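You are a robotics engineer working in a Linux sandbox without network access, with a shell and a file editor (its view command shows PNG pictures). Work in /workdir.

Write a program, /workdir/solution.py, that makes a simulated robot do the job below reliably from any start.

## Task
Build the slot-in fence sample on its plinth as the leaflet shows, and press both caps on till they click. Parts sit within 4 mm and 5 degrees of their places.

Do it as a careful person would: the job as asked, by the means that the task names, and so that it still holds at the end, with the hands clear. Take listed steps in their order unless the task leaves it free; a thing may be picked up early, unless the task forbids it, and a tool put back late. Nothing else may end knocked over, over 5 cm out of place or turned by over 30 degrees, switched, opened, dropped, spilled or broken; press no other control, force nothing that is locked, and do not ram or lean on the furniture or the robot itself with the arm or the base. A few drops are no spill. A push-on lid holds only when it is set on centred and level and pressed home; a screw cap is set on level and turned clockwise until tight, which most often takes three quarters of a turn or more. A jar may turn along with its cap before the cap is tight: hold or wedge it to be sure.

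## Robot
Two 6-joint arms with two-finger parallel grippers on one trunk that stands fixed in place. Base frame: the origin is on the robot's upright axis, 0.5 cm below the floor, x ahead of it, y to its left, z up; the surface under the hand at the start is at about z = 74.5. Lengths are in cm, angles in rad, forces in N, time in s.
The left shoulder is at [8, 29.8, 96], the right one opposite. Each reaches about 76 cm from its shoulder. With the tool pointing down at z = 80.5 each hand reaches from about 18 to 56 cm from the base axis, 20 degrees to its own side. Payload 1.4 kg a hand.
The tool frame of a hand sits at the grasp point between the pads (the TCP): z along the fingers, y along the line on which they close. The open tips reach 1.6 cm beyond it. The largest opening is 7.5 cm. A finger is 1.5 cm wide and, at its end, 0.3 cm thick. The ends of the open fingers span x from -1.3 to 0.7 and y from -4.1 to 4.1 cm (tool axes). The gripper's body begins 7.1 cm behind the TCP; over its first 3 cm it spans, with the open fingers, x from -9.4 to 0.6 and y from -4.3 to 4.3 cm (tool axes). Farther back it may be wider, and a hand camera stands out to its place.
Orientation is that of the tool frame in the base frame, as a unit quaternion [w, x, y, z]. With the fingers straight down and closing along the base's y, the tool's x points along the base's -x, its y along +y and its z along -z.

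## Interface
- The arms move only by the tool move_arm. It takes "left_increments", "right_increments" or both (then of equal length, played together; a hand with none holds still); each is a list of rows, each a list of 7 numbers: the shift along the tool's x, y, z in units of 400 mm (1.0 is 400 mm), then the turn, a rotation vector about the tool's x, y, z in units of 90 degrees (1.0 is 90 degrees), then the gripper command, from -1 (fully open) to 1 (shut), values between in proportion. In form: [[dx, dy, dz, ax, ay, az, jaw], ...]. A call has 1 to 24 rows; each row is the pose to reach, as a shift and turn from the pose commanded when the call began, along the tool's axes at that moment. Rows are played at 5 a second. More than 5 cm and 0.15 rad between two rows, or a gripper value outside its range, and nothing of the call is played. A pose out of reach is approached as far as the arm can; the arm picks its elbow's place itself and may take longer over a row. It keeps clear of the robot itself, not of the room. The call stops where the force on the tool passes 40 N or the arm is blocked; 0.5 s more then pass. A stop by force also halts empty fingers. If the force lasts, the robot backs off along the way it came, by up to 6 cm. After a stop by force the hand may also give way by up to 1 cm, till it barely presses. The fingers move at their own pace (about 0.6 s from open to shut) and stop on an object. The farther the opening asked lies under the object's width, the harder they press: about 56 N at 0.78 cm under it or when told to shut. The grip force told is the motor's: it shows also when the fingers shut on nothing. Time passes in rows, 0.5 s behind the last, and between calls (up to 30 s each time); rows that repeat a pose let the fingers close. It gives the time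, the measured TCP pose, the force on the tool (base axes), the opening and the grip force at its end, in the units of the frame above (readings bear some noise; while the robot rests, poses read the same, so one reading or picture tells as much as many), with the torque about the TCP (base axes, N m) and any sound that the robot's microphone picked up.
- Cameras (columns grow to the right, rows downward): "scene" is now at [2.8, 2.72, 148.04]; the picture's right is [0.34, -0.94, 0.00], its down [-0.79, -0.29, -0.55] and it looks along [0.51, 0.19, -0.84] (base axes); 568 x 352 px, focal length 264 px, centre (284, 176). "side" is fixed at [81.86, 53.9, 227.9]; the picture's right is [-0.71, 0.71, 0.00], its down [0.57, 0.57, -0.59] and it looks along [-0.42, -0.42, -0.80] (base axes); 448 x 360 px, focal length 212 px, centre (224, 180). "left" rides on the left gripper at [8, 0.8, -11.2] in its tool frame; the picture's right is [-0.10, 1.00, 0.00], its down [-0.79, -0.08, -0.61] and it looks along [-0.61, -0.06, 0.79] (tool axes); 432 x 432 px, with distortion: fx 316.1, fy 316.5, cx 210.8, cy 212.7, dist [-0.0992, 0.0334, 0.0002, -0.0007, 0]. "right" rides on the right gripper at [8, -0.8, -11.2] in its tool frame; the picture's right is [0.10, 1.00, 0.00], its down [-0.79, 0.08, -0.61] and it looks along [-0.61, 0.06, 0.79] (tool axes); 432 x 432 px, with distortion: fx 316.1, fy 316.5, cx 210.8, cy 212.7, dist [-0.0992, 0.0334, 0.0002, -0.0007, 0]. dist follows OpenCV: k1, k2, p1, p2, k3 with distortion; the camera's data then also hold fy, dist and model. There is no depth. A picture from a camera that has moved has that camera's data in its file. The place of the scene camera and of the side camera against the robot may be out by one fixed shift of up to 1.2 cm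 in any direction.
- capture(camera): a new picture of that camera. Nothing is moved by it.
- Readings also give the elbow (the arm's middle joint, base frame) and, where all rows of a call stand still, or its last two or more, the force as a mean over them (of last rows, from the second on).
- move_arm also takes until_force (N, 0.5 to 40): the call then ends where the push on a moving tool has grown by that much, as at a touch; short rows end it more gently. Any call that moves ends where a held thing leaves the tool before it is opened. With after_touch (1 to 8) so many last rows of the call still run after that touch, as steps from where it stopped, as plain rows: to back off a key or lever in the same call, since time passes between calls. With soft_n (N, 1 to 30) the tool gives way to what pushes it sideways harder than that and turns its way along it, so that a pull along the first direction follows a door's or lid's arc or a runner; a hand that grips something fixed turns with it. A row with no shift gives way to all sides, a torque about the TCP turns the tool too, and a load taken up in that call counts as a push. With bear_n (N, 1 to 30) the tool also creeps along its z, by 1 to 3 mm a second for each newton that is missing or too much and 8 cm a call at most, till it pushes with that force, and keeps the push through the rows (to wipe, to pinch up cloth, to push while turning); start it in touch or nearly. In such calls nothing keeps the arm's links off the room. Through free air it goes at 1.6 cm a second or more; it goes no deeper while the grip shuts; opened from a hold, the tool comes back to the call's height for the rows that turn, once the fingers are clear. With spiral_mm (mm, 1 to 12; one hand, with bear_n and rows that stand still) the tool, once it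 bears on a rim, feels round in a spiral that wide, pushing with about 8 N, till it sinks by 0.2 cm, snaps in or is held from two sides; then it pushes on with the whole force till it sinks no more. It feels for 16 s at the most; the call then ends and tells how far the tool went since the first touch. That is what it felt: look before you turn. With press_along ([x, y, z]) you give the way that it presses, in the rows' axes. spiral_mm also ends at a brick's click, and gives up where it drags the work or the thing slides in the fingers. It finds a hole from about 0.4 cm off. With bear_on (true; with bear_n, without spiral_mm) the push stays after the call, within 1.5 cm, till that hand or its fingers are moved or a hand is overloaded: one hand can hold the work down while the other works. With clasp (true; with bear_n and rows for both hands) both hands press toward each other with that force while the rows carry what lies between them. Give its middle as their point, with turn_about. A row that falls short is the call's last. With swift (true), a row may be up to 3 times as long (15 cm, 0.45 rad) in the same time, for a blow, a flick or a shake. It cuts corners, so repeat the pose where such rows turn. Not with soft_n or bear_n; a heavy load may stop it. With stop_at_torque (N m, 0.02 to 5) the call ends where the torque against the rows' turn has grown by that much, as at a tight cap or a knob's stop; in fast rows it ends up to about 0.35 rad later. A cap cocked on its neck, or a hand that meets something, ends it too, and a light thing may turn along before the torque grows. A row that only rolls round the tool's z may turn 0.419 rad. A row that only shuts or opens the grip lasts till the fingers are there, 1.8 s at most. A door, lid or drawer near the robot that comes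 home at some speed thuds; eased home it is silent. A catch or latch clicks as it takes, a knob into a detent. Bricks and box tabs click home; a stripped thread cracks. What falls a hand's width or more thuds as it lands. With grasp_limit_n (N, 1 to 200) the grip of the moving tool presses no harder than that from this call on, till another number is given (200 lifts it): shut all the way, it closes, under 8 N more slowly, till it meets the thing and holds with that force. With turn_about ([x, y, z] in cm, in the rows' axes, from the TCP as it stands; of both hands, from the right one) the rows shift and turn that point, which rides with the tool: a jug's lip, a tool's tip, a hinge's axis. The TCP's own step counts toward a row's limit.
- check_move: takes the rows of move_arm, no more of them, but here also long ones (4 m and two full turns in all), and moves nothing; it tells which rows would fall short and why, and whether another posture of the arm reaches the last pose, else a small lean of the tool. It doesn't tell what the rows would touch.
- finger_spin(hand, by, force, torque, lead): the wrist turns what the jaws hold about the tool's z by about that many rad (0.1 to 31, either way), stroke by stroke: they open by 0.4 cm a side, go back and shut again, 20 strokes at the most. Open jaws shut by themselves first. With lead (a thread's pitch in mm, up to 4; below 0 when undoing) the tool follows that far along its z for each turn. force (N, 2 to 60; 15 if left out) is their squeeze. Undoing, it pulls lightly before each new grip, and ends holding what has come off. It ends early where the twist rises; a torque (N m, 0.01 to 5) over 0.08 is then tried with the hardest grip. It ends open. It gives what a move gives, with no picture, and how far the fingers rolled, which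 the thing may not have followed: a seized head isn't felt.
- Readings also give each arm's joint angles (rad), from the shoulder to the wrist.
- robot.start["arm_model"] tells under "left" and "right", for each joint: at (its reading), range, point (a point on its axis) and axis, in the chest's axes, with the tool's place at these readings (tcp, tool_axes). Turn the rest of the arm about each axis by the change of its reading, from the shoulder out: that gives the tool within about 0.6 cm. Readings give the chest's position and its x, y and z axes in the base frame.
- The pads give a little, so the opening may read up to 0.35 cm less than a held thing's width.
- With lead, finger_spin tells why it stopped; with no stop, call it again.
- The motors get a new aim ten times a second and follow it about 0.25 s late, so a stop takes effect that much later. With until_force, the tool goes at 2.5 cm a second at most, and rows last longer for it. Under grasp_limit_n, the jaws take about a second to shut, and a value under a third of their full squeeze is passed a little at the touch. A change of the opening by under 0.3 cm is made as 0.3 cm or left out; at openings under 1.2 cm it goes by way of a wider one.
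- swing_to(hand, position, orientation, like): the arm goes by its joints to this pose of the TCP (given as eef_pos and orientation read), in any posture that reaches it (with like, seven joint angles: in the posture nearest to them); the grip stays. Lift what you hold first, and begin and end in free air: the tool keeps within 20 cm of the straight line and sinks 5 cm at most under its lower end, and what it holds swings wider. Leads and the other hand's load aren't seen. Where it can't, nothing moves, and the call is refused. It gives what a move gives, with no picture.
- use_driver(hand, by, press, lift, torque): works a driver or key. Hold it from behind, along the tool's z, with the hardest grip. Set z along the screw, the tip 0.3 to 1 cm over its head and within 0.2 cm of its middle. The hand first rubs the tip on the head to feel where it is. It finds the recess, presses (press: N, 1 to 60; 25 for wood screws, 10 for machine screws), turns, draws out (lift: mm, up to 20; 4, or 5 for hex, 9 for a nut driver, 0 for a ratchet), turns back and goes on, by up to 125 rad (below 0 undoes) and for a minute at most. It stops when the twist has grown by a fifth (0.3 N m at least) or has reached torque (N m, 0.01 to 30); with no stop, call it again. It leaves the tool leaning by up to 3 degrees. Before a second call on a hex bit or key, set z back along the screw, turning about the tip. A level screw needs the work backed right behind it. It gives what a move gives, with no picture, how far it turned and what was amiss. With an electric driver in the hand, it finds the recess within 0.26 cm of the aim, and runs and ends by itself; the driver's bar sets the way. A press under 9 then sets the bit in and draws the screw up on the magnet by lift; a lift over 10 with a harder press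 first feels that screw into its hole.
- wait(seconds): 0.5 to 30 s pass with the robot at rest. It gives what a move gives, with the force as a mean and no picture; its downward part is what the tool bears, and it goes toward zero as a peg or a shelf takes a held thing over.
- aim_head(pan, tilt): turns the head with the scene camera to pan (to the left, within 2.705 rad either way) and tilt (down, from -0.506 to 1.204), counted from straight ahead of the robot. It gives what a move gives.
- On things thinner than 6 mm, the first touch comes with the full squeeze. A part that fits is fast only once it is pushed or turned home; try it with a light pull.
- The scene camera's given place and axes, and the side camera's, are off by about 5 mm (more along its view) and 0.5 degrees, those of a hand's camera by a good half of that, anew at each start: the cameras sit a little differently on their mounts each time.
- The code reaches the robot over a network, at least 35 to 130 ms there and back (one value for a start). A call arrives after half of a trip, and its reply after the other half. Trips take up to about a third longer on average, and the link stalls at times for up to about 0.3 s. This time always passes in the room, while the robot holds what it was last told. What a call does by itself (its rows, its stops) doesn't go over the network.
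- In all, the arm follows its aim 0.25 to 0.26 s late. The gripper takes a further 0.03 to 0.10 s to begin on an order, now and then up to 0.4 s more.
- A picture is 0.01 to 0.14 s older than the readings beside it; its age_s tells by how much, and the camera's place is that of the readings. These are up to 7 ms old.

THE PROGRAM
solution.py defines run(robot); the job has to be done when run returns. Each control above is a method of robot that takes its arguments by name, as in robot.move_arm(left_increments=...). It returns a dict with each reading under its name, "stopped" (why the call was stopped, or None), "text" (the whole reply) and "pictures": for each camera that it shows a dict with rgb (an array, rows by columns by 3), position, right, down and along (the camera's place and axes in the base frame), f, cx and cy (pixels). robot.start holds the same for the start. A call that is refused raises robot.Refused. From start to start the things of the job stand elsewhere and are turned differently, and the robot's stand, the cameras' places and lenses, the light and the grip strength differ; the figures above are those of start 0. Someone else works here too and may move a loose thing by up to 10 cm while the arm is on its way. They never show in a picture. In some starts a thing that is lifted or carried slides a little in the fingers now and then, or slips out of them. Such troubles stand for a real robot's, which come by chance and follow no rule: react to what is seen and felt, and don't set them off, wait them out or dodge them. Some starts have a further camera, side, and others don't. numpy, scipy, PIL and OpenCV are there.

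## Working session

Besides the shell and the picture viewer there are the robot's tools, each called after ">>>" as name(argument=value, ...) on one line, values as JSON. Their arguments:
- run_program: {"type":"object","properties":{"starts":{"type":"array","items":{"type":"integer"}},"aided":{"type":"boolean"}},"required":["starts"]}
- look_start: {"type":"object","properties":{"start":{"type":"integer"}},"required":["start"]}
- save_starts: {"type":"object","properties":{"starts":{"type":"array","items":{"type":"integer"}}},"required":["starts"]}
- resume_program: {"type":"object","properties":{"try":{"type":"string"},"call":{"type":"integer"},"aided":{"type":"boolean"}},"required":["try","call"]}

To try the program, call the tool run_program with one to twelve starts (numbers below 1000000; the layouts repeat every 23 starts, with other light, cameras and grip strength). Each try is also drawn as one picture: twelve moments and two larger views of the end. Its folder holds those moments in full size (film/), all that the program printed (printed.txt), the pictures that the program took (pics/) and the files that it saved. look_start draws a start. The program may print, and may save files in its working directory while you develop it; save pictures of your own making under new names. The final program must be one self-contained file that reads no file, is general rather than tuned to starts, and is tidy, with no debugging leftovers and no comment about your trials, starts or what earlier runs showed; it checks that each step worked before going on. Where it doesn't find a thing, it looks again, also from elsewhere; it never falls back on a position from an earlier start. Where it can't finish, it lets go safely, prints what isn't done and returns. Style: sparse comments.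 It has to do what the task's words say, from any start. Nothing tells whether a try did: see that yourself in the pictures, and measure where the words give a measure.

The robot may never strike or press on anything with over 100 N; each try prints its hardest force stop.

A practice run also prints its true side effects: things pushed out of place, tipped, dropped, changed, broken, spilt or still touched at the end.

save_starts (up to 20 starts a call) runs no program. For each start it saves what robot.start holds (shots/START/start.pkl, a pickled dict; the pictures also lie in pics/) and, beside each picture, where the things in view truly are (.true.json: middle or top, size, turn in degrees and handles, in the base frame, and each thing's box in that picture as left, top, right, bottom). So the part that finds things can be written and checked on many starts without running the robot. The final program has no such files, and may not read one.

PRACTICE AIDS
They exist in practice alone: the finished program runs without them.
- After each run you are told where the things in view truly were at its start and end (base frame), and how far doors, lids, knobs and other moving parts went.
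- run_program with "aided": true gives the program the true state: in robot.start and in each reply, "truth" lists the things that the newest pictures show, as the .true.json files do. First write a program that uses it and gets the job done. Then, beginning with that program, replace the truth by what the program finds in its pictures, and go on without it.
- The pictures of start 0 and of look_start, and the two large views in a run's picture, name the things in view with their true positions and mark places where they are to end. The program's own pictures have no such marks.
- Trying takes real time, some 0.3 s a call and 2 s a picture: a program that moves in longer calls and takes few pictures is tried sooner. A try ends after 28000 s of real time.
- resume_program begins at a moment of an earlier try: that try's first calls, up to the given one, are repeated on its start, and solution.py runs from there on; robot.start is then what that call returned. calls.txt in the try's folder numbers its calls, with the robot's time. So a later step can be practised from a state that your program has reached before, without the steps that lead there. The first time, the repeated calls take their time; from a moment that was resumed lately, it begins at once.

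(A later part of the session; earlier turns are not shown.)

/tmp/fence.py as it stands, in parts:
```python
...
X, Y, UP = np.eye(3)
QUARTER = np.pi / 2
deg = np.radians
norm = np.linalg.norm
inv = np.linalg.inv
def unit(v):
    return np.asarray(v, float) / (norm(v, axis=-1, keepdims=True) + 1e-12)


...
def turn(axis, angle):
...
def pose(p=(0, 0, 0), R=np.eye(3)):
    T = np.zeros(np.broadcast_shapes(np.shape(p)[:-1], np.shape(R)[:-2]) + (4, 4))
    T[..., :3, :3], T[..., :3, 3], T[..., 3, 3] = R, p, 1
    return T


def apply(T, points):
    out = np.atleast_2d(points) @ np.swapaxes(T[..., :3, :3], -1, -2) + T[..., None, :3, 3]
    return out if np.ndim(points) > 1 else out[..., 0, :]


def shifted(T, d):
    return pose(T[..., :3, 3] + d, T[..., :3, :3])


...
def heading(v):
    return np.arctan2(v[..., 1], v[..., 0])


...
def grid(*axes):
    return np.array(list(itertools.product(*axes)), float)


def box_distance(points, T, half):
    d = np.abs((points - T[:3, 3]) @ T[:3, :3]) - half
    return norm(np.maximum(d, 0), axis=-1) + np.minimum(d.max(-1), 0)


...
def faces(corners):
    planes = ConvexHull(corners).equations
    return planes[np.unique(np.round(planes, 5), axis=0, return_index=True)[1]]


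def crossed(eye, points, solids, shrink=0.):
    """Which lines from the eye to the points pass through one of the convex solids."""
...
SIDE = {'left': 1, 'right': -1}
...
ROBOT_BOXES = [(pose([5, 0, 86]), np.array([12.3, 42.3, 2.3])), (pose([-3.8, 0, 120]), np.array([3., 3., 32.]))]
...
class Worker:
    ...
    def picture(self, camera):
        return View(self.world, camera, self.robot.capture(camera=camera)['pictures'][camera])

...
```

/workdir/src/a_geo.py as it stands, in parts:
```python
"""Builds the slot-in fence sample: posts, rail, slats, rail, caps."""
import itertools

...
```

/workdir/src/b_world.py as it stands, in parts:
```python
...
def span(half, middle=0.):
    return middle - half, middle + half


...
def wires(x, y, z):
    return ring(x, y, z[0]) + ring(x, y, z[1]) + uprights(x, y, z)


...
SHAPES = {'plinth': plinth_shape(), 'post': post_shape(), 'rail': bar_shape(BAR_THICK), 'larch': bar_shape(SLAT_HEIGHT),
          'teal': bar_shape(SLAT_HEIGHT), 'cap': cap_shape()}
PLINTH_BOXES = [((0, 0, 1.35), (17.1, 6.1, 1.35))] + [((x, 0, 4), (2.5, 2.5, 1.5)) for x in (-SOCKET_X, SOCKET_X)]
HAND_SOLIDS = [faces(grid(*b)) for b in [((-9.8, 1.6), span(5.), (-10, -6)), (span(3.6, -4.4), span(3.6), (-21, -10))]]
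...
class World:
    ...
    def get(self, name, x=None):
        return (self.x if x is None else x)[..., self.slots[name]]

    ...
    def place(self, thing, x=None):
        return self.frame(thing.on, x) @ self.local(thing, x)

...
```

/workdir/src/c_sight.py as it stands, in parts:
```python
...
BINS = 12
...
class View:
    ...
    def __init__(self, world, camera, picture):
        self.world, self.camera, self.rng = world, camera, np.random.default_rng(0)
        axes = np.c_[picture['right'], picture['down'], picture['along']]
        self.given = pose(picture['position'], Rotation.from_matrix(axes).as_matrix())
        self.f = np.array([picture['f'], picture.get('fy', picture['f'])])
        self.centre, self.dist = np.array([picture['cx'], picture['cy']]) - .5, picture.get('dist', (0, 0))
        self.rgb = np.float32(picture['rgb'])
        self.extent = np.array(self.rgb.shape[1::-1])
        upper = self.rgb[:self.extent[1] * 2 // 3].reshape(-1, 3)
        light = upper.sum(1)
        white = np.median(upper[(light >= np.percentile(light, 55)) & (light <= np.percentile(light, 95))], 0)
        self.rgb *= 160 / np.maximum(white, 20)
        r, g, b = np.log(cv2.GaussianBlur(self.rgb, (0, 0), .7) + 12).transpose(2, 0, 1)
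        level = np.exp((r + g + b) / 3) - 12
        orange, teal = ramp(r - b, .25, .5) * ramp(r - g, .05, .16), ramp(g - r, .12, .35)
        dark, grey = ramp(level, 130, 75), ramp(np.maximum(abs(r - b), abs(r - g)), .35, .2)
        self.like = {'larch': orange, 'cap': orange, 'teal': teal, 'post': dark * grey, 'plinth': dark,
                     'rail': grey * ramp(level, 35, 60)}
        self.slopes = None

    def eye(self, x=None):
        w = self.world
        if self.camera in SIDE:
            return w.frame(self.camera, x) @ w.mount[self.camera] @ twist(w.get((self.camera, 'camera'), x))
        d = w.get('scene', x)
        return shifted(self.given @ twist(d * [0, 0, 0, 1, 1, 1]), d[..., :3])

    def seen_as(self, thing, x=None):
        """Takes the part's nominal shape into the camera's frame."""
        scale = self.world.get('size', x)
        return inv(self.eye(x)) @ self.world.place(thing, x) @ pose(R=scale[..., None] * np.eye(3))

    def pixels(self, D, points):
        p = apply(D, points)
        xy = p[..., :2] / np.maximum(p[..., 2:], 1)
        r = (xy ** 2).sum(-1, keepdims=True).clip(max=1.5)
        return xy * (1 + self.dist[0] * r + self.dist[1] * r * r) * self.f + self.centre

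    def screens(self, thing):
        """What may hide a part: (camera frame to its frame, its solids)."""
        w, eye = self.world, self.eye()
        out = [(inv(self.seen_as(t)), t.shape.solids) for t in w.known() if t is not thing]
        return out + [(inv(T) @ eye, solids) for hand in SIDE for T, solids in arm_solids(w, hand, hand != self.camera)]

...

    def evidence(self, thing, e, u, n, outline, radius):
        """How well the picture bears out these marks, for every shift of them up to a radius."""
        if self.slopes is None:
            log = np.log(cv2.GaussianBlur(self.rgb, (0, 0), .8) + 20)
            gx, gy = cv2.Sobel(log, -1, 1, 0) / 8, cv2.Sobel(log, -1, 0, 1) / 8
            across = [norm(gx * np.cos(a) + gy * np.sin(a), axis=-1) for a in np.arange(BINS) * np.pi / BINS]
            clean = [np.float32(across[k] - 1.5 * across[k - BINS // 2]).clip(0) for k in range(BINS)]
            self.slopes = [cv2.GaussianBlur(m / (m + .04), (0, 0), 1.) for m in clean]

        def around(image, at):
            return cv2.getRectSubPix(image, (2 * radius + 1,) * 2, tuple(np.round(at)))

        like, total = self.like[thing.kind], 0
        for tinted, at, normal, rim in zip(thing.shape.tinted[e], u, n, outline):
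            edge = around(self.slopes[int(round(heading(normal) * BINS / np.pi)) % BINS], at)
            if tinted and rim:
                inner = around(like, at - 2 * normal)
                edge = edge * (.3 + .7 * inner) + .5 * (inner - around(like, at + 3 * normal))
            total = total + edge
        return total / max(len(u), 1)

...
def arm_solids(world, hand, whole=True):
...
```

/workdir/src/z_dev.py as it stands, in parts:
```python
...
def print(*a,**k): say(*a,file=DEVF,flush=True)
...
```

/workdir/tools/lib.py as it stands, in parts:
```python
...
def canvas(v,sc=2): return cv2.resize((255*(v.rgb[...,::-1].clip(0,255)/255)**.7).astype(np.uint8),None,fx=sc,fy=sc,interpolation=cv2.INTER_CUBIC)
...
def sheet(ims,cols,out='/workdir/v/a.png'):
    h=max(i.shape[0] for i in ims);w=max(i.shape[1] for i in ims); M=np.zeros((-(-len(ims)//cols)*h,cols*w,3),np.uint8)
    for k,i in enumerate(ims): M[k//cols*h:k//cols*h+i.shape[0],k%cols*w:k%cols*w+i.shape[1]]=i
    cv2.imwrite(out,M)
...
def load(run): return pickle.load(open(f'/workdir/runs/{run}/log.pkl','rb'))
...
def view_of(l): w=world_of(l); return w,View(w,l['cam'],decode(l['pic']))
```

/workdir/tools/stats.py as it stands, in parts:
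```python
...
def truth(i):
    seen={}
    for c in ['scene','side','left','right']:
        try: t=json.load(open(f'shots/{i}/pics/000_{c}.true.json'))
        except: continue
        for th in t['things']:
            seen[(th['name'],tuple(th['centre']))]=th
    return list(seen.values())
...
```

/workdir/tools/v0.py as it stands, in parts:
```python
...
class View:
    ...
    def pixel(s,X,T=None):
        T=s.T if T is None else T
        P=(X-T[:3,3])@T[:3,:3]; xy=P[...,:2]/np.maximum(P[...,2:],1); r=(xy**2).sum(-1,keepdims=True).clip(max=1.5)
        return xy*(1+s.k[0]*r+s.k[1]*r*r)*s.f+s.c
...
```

View /workdir/v/a.png

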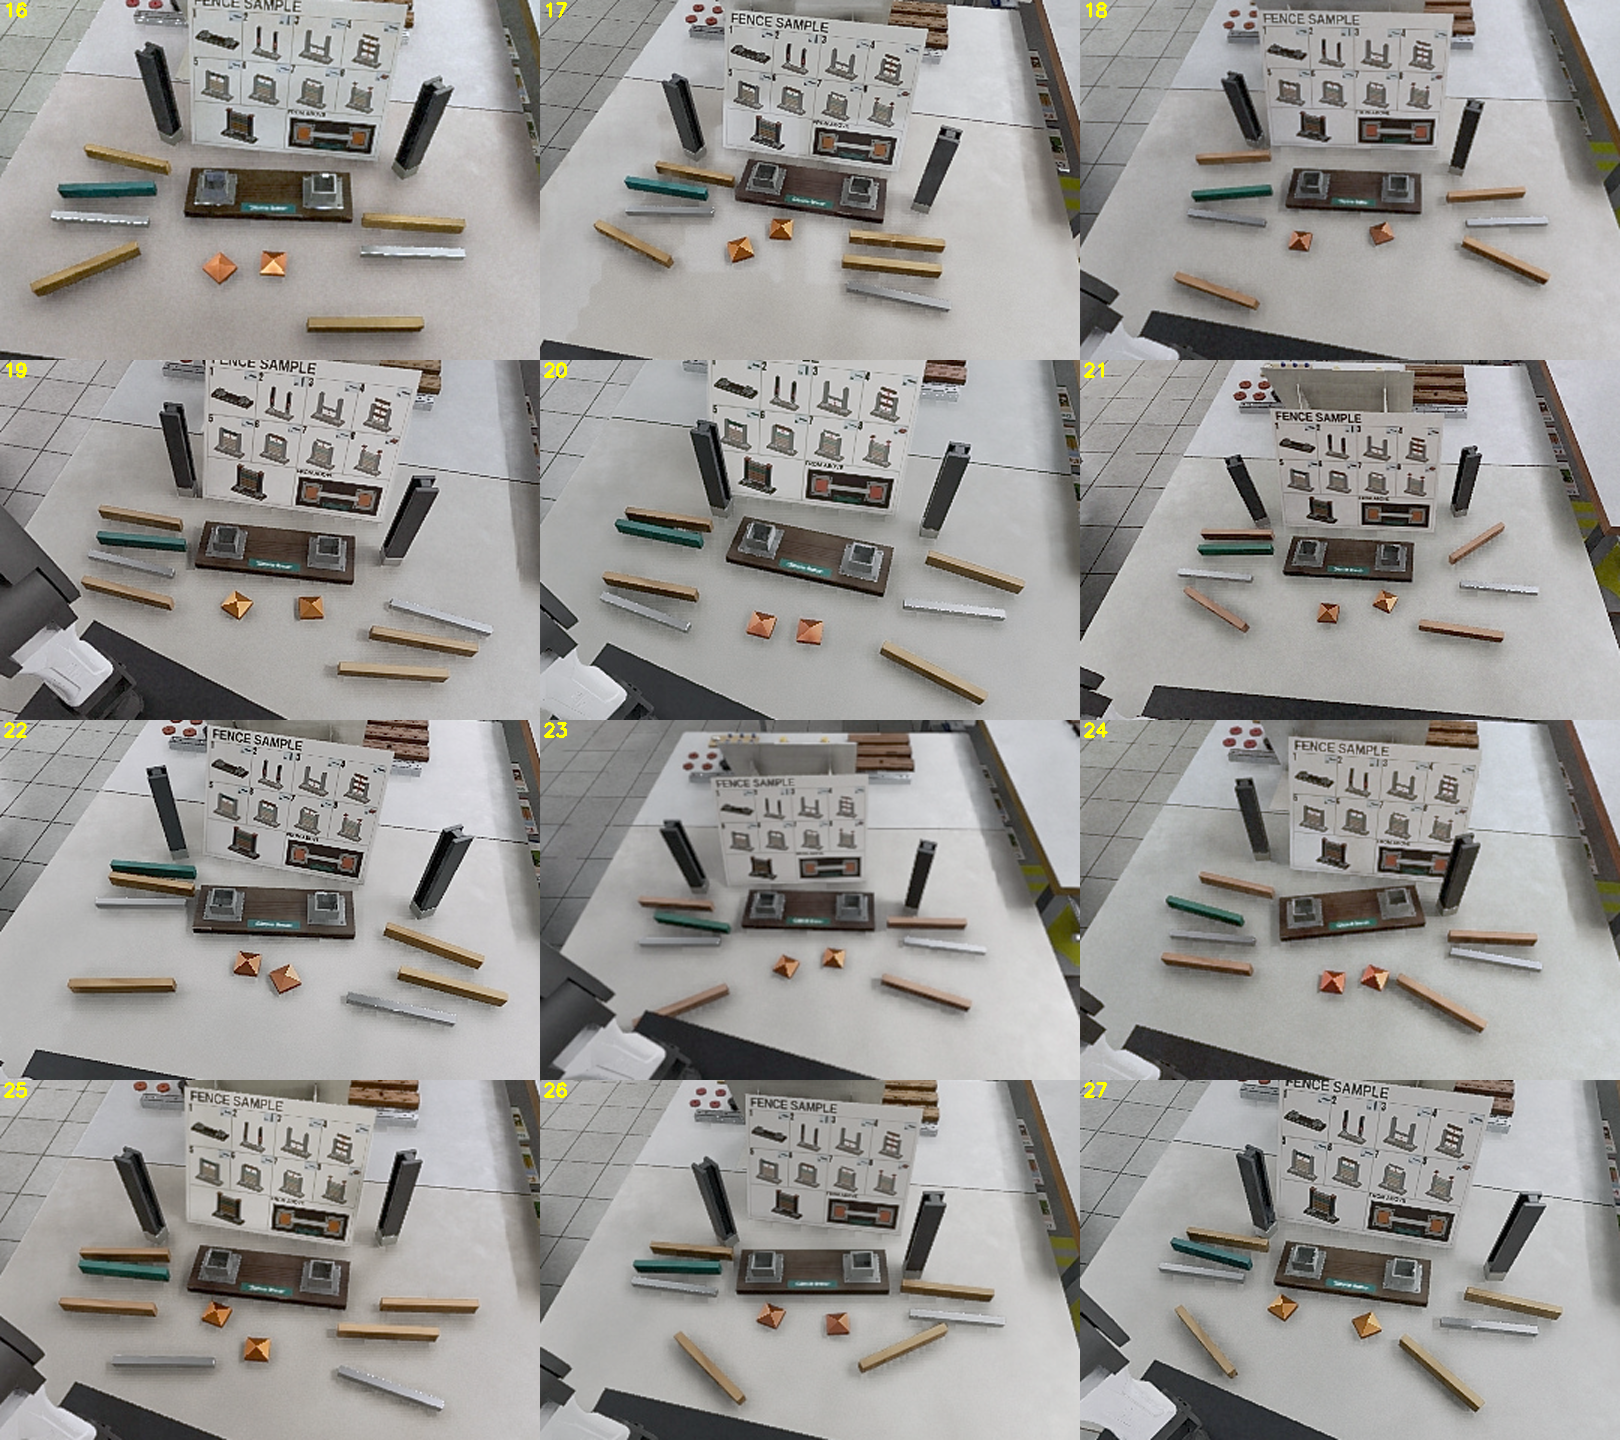

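```bash
cd /workdir; python - <<'EOF'
s=open('src/c_sight.py').read()
old=s[s.index("    def evidence(self"):s.index("        def around(image, at):")]
new='''    @functools.cached_property
    def slopes(self):
        """For each direction, how plainly an edge runs across it at each pixel."""
        log = np.log(cv2.GaussianBlur(self.rgb, (0, 0), .8) + 20)
        gx, gy = cv2.Sobel(log, -1, 1, 0) / 8, cv2.Sobel(log, -1, 0, 1) / 8
        across = [norm(gx * np.cos(a) + gy * np.sin(a), axis=-1) for a in np.arange(BINS) * np.pi / BINS]
        clean = [np.float32(across[k] - 1.5 * across[k - BINS // 2]).clip(0) for k in range(BINS)]
        return np.array([cv2.GaussianBlur(m / (m + .04), (0, 0), 1.) for m in clean])

    def evidence(self, thing, e, u, n, outline, radius):
        """How well the picture bears out these marks, for every shift of them up to a radius."""
'''
s=s.replace(old,new).replace("        self.slopes = None\n","")
s=s.replace('''        return out + [(inv(T) @ eye, solids) for hand in SIDE for T, solids in arm_solids(w, hand, hand != self.camera)]''',
'''        out += [(inv(T) @ eye, [faces(CORNERS * half)]) for T, half in ROBOT_BOXES[:1]]
        return out + [(inv(T) @ eye, solids) for hand in SIDE for T, solids in arm_solids(w, hand, hand != self.camera)]''')
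s+='''

class Search:
    """Looks for parts whose place is not known, in what the known things leave free of a picture."""

    def __init__(self, view):
        self.view, self.world = view, view.world
        xy = (np.stack(np.meshgrid(*[np.arange(0, n, 2) for n in view.extent]), -1) + .5 - view.centre) / view.f
        xy *= 1 - view.dist[0] * (xy ** 2).sum(-1, keepdims=True)
        self.rays, self.shape = 300 * np.c_[xy.reshape(-1, 2), np.ones(xy.size // 2)], xy.shape[:2]
        self.taken = np.pad(np.zeros(view.extent[::-1] - 2, bool), 1, constant_values=True)
        self.cover(view.screens(None))

    def cover(self, screens):
        for T, solids in screens:
            hidden = crossed(T[:3, 3], apply(T, self.rays), solids, -.2).reshape(self.shape)
            self.taken |= cv2.resize(np.uint8(hidden), tuple(self.view.extent)) > 0

    def index(self, u):
        u = np.rint(u).astype(int).clip(0, self.view.extent - 1)
        return u[..., 1], u[..., 0]

    def outlines(self, kind, half, T):
        """How well the picture bears out the outline of a box at each of these poses."""
        view, like = self.view, self.view.like[kind]
        D = inv(view.eye()) @ T
        rim = (BOX_EDGES.mean(1) * inv(D)[:, None, :3, 3] > half).sum(-1) == 1
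        k = np.nonzero(rim)[0]
        a, b = (view.pixels(D, BOX_EDGES[:, end] * half)[rim] for end in (0, 1))
        n = unit(b - a)[:, ::-1] * [-1, 1]
        n *= np.sign(((a - view.pixels(D, np.zeros(3))[k]) * n).sum(1, keepdims=True))
        u = a[:, None] + np.array([.1, .3, .5, .7, .9, -.12, 1.12])[:, None] * (b - a)[:, None]
        at, within, beyond = (self.index(u + d * n[:, None]) for d in (0, -2, 3))
        edge = view.slopes[(np.rint(heading(n) * BINS / np.pi).astype(int)[:, None] % BINS, *at)]
        score = edge * (.3 + .7 * like[within]) + .5 * (like[within] - like[beyond]) * (kind != 'rail')
        score = np.where(self.taken[within], .05, np.sqrt(score.clip(0) + .04) - .2)
        score, weight = score[:, :5].mean(1) - .4 * score[:, 5:].mean(1), np.sqrt(norm(b - a, axis=1))
        return np.bincount(k, weight * score, len(T)) / (np.bincount(k, weight, len(T)) + 1e-9)

    def candidates(self, kind, half, stances, area, count=6):
        """The likeliest poses with their scores, best first. A stance is a pose on the table, yet to be turned and shifted."""
        view, rng, poses = self.view, self.view.rng, []
        busy = cv2.GaussianBlur(view.slopes.max(0), (0, 0), 3) > .12
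        for stance in stances:
            places = grid(*[np.arange(*limits, .8) for limits in area], [self.world.table])
            at = self.index(view.pixels(inv(view.eye()), places + stance[:3, 3]))
            places = places[~self.taken[at] & (view.like[kind][at] > .4) & (busy[at] | (kind != 'rail'))]
            yaws = np.arange(-np.pi, 0, 1.1 / (abs(stance[:2, :3]) @ half).max())
            poses.append((pose(places[:, None], turn(2, yaws)) @ stance).reshape(-1, 4, 4))
        poses, found = np.concatenate(poses), []
        scores = np.concatenate([self.outlines(kind, half, some) for some in np.array_split(poses, len(poses) // 5000 + 1)])
        while len(found) < count and scores.max(initial=0) > .1:
            T = poses[scores.argmax()]
            scores[box_distance(poses[:, :3, 3], T, half / 2) < 1.2] = 0
            for spread in (.8, .4, .2):
                d = spread * rng.normal(size=(150, 3)) * (np.arange(150) > 0)[:, None]
                tried = pose(T[:3, 3] + d * [1, 1, 0], turn(2, d[:, 2] / (abs(T[:2, :3]) @ half).max()) @ T[:3, :3])
                score = self.outlines(kind, half, tried)
                T = tried[score.argmax()]
            found.append((score.max(), T))
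        return sorted(found, key=lambda c: -c[0])
'''
open('src/c_sight.py','w').write(s)
s=open('src/b_world.py').read()
s=s.replace("PLINTH_BOXES =","CORNERS, BOX_EDGES = grid(*[span(1)] * 3), np.array(wires(*[span(1)] * 3))\nPLINTH_BOXES =")
open('src/b_world.py','w').write(s)
EOF
cd tools; export OMP_NUM_THREADS=1; cat > d1.py <<'EOF'
from lib import *
D=pickle.load(open('det.pkl','rb'))
def stances(kind,s):
    h=SHAPES[kind].half*s
    Rs={'post':[np.eye(3),turn(1,QUARTER)],'larch':[np.eye(3),turn(0,QUARTER)],'teal':[np.eye(3),turn(0,QUARTER)]}.get(kind,[np.eye(3)])
    return [pose(abs(R[2])@h*UP,R) for R in Rs]
for k in sorted(D):
    l=D[k][1]; w,v=view_of(l); tr={t:w.place(t) for t in w.things if t.on}; out=[]; t0=time.time()
    keep={t:t.on for t in w.things}
    for t in w.things: t.on=None
    S=Search(v)
    for kind in ('plinth','post','teal','larch','cap','rail'):
        half=SHAPES[kind].half*w.size; st=stances(kind,w.size)
        if kind=='plinth': half=np.array([17.05,6.02,1.1]); st=[pose(1.15*UP)]
        c=S.candidates(kind,half,st,((15,88),(-55,75)),8)
        good={};bad=[]
        for sc,T in c:
            t=min([t for t in tr if t.kind==kind],key=lambda t:norm((tr[t]-T)[:2,3])); d=norm((tr[t]-T)[:2,3])
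            if d<2.5: good.setdefault(t,(sc,d,abs(T[2,2])>.5))
            elif t not in good or box_distance(T[:3,3],tr[t],half)>1.5: bad.append(sc)
        n=sum(t.kind==kind for t in tr)
        out.append('%s %s%.2f/%.2f e%.1f%s'%(kind[:2],'' if len(good)==n else 'MISS ',min([g[0] for g in good.values()],default=0),max(bad,default=0),max([g[1] for g in good.values()],default=0),'' if all(g[2] for g in good.values()) else 'F'))
        for t in tr:
            if t.kind==kind: t.on=keep[t]; S.cover([(inv(v.seen_as(t)),t.shape.solids)])
    print(k,' | '.join(out),'%.1fs'%(time.time()-t0),flush=True)
EOF
python d1.py
```

```text
Traceback (most recent call last):
  File "/workdir/tools/d1.py", line 1, in <module>
    from lib import *
  File "/workdir/tools/lib.py", line 4, in <module>
    from fence import *
  File "/tmp/fence.py", line 426, in <module>
    class View:
  File "/tmp/fence.py", line 510, in View
NameError: name 'functools' is not defined. Did you forget to import 'functools'?
```

```bash
cd /workdir; sed -i 's/^import itertools/import functools\nimport itertools/' src/a_geo.py; cd tools; export OMP_NUM_THREADS=1; python d1.py
```

```text
16 pl 0.71/0.53 e0.0 | po 0.78/0.54 e0.8 | te 0.87/0.26 e0.5 | la 0.79/0.37 e1.1F | ca 0.71/0.38 e0.4 | ra 0.49/0.46 e0.8 4.5s
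17 pl 0.74/0.57 e0.2 | po 0.74/0.67 e1.2 | te 0.85/0.27 e1.2 | la 0.74/0.41 e1.2F | ca 0.70/0.37 e0.9 | ra 0.45/0.55 e1.9 3.8s
18 pl 0.76/0.51 e1.0 | po 0.73/0.71 e1.4 | te 0.86/0.30 e1.2 | la 0.77/0.61 e1.1 | ca 0.74/0.47 e0.6 | ra 0.49/0.50 e1.0 4.2s
19 pl 0.77/0.48 e0.1 | po 0.70/0.64 e0.7 | te 0.81/0.27 e0.5 | la 0.63/0.46 e0.5 | ca 0.76/0.56 e0.6 | ra 0.44/0.48 e1.0 4.7s
20 pl 0.77/0.55 e0.1 | po 0.72/0.62 e1.4 | te 0.85/0.27 e1.2 | la 0.60/0.68 e1.4F | ca 0.74/0.48 e1.1 | ra 0.47/0.52 e1.2 4.5s
21 pl 0.64/0.51 e1.0 | po 0.74/0.62 e2.0 | te 0.83/0.37 e1.9F | la 0.66/0.54 e1.8F | ca 0.74/0.39 e1.0 | ra 0.48/0.43 e1.1 4.1s
22 pl 0.78/0.53 e1.0 | po 0.79/0.60 e1.8 | te 0.84/0.26 e1.7 | la 0.69/0.44 e1.5F | ca 0.73/0.35 e0.9 | ra 0.49/0.48 e1.7 4.0s
23 pl 0.70/0.53 e0.2 | po 0.75/0.72 e1.1 | te 0.79/0.00 e0.4 | la MISS 0.60/0.62 e1.0 | ca 0.69/0.56 e0.9 | ra 0.49/0.55 e1.4 4.8s
24 pl 0.69/0.50 e0.2 | po 0.74/0.62 e0.7 | te 0.88/0.25 e0.7 | la 0.67/0.59 e0.8F | ca 0.72/0.44 e0.6 | ra 0.47/0.53 e1.9 4.7s
25 pl 0.71/0.48 e0.1 | po 0.72/0.61 e0.7 | te 0.88/0.00 e1.0 | la 0.74/0.63 e0.9 | ca 0.73/0.54 e0.5 | ra 0.51/0.56 e1.5 4.9s
26 pl 0.68/0.51 e1.3 | po 0.80/0.61 e0.8 | te 0.84/0.24 e0.6 | la 0.71/0.57 e1.2F | ca 0.73/0.39 e0.3 | ra 0.44/0.47 e1.9 4.2s
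27 pl 0.79/0.51 e0.1 | po 0.78/0.64 e1.7 | te 0.85/0.28 e1.9 | la 0.55/0.63 e1.9 | ca 0.77/0.57 e1.9 | ra 0.48/0.51 e2.1 4.5s
28 pl 0.77/0.51 e0.3 | po 0.73/0.61 e0.6 | te 0.86/0.00 e0.8 | la 0.71/0.40 e0.7 | ca 0.70/0.35 e0.3 | ra 0.47/0.49 e0.7 4.7s
29 pl 0.66/0.51 e1.3 | po 0.77/0.58 e1.0 | te 0.86/0.00 e1.2 | la 0.69/0.00 e1.5F | ca 0.65/0.31 e0.2 | ra 0.46/0.44 e1.8 4.8s
30 pl 0.69/0.55 e1.3 | po 0.73/0.68 e0.8 | te 0.85/0.26 e0.4 | la 0.77/0.54 e0.7 | ca 0.69/0.43 e0.8 | ra 0.51/0.51 e1.6 4.2s
31 pl 0.79/0.41 e0.0 | po 0.80/0.64 e0.3 | te 0.82/0.23 e0.5 | la 0.74/0.00 e0.5F | ca 0.66/0.36 e0.5 | ra 0.48/0.53 e0.5 3.8s
32 pl 0.76/0.48 e0.7 | po 0.76/0.69 e1.3 | te 0.87/0.25 e1.1 | la 0.70/0.39 e1.3 | ca 0.69/0.43 e0.8 | ra 0.46/0.50 e1.2 4.4s
33 pl 0.61/0.49 e0.9 | po 0.65/0.66 e1.7 | te 0.84/0.00 e1.6 | la 0.62/0.00 e1.2 | ca 0.73/0.75 e0.7 | ra MISS 0.54/0.51 e1.3 5.3s
34 pl 0.71/0.56 e0.6 | po 0.73/0.62 e1.5 | te 0.87/0.28 e1.3 | la 0.79/0.57 e1.3 | ca 0.73/0.38 e1.2 | ra 0.49/0.52 e1.3 4.9s
35 pl 0.64/0.52 e1.3 | po 0.73/0.63 e0.8 | te 0.84/0.25 e0.8 | la 0.65/0.64 e0.7F | ca 0.73/0.56 e0.7 | ra 0.46/0.54 e2.3 4.6s
36 pl 0.68/0.51 e0.2 | po 0.76/0.64 e1.6 | te 0.83/0.22 e1.3 | la 0.62/0.35 e1.3F | ca 0.71/0.35 e0.7 | ra 0.50/0.52 e1.8 4.2s
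37 pl 0.78/0.53 e0.3 | po 0.76/0.60 e0.7 | te 0.85/0.00 e0.6 | la 0.67/0.43 e0.7F | ca 0.60/0.37 e0.8 | ra MISS 0.48/0.53 e0.6 4.2s
38 pl 0.71/0.52 e1.1 | po 0.77/0.76 e0.5 | te 0.85/0.28 e0.3 | la 0.75/0.39 e0.7F | ca 0.73/0.35 e0.4 | ra 0.45/0.55 e0.5 4.1s
```

```bash
cd /workdir/tools; export OMP_NUM_THREADS=1; cat > d2.py <<'EOF'
from lib import *
D=pickle.load(open('det.pkl','rb')); os.chdir('/workdir'); from stats import truth
print(set((t['name'],t['tilt'],t['size'][2]>t['size'][1]) for i in range(40) for t in truth(i)))
ims=[]
for k in sorted(D):
    l=D[k][1]; w,v=view_of(l)
    c=[t for a in D[k] for t in a['truth'] if 'leaflet' in t['name']]+[t for t in truth(k) if 'leaflet' in t['name']]
    if not c: continue
    t=c[0]; print(k,t['size'],'%.3f'%w.size,'%.2f'%(t['size'][0]/w.size),end=' | ')
    T=pose(t['centre'],turn(2,deg(t['yaw']))@turn(0,-.61)); s=t['size'][0]/40
    g=np.stack(np.meshgrid(np.linspace(-22,22,440),np.linspace(17,-17,340)),-1)
    P=np.stack([g[...,0],0*g[...,0],g[...,1]],-1)*s
    u=v.pixels(inv(v.eye())@T,P.reshape(-1,3)).reshape(340,440,2)
    ims.append(cv2.remap(canvas(v,1),np.float32(u[...,0]),np.float32(u[...,1]),cv2.INTER_CUBIC)); cv2.putText(ims[-1],str(k),(3,16),0,.6,(0,0,255),2)
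sheet(ims[:12],4)
EOF
python d2.py
```

```text
{('fence plinth', 0, False), ('fence rail', 0, False), ('larch slat', 0, True), ('fence sample leaflet', 0, True), ('teal slat', 0, True), ('pyramid cap', 0, False), ('grooved post', 0, True)}
16 [43.3, 19.9, 27.4] 1.029 42.08 | 19 [43.5, 20.0, 27.5] 1.010 43.08 | 20 [43.5, 19.9, 27.5] 0.995 43.73 | 21 [41.3, 18.9, 26.1] 0.938 44.02 | 22 [41.1, 18.9, 26.0] 1.049 39.20 | 23 [38.9, 17.8, 24.6] 0.981 39.65 | 24 [42.7, 19.6, 26.9] 0.983 43.45 | 25 [39.2, 18.0, 24.8] 0.982 39.93 | 27 [43.5, 20.0, 27.5] 0.996 43.66 | 28 [41.6, 19.1, 26.3] 1.014 41.03 | 29 [41.8, 19.2, 26.4] 1.080 38.69 | 30 [40.5, 18.6, 25.6] 0.941 43.06 | 31 [39.4, 18.0, 24.9] 0.971 40.56 | 32 [44.4, 20.4, 28.0] 1.035 42.90 | 33 [39.4, 18.1, 24.9] 1.076 36.61 | 34 [41.7, 19.1, 26.3] 1.058 39.40 | 35 [40.5, 18.6, 25.6] 0.943 42.93 | 36 [40.4, 18.5, 25.5] 0.981 41.20 | 37 [41.6, 19.1, 26.3] 1.037 40.10 | 38 [44.4, 20.4, 28.0] 0.930 47.72 | 
```

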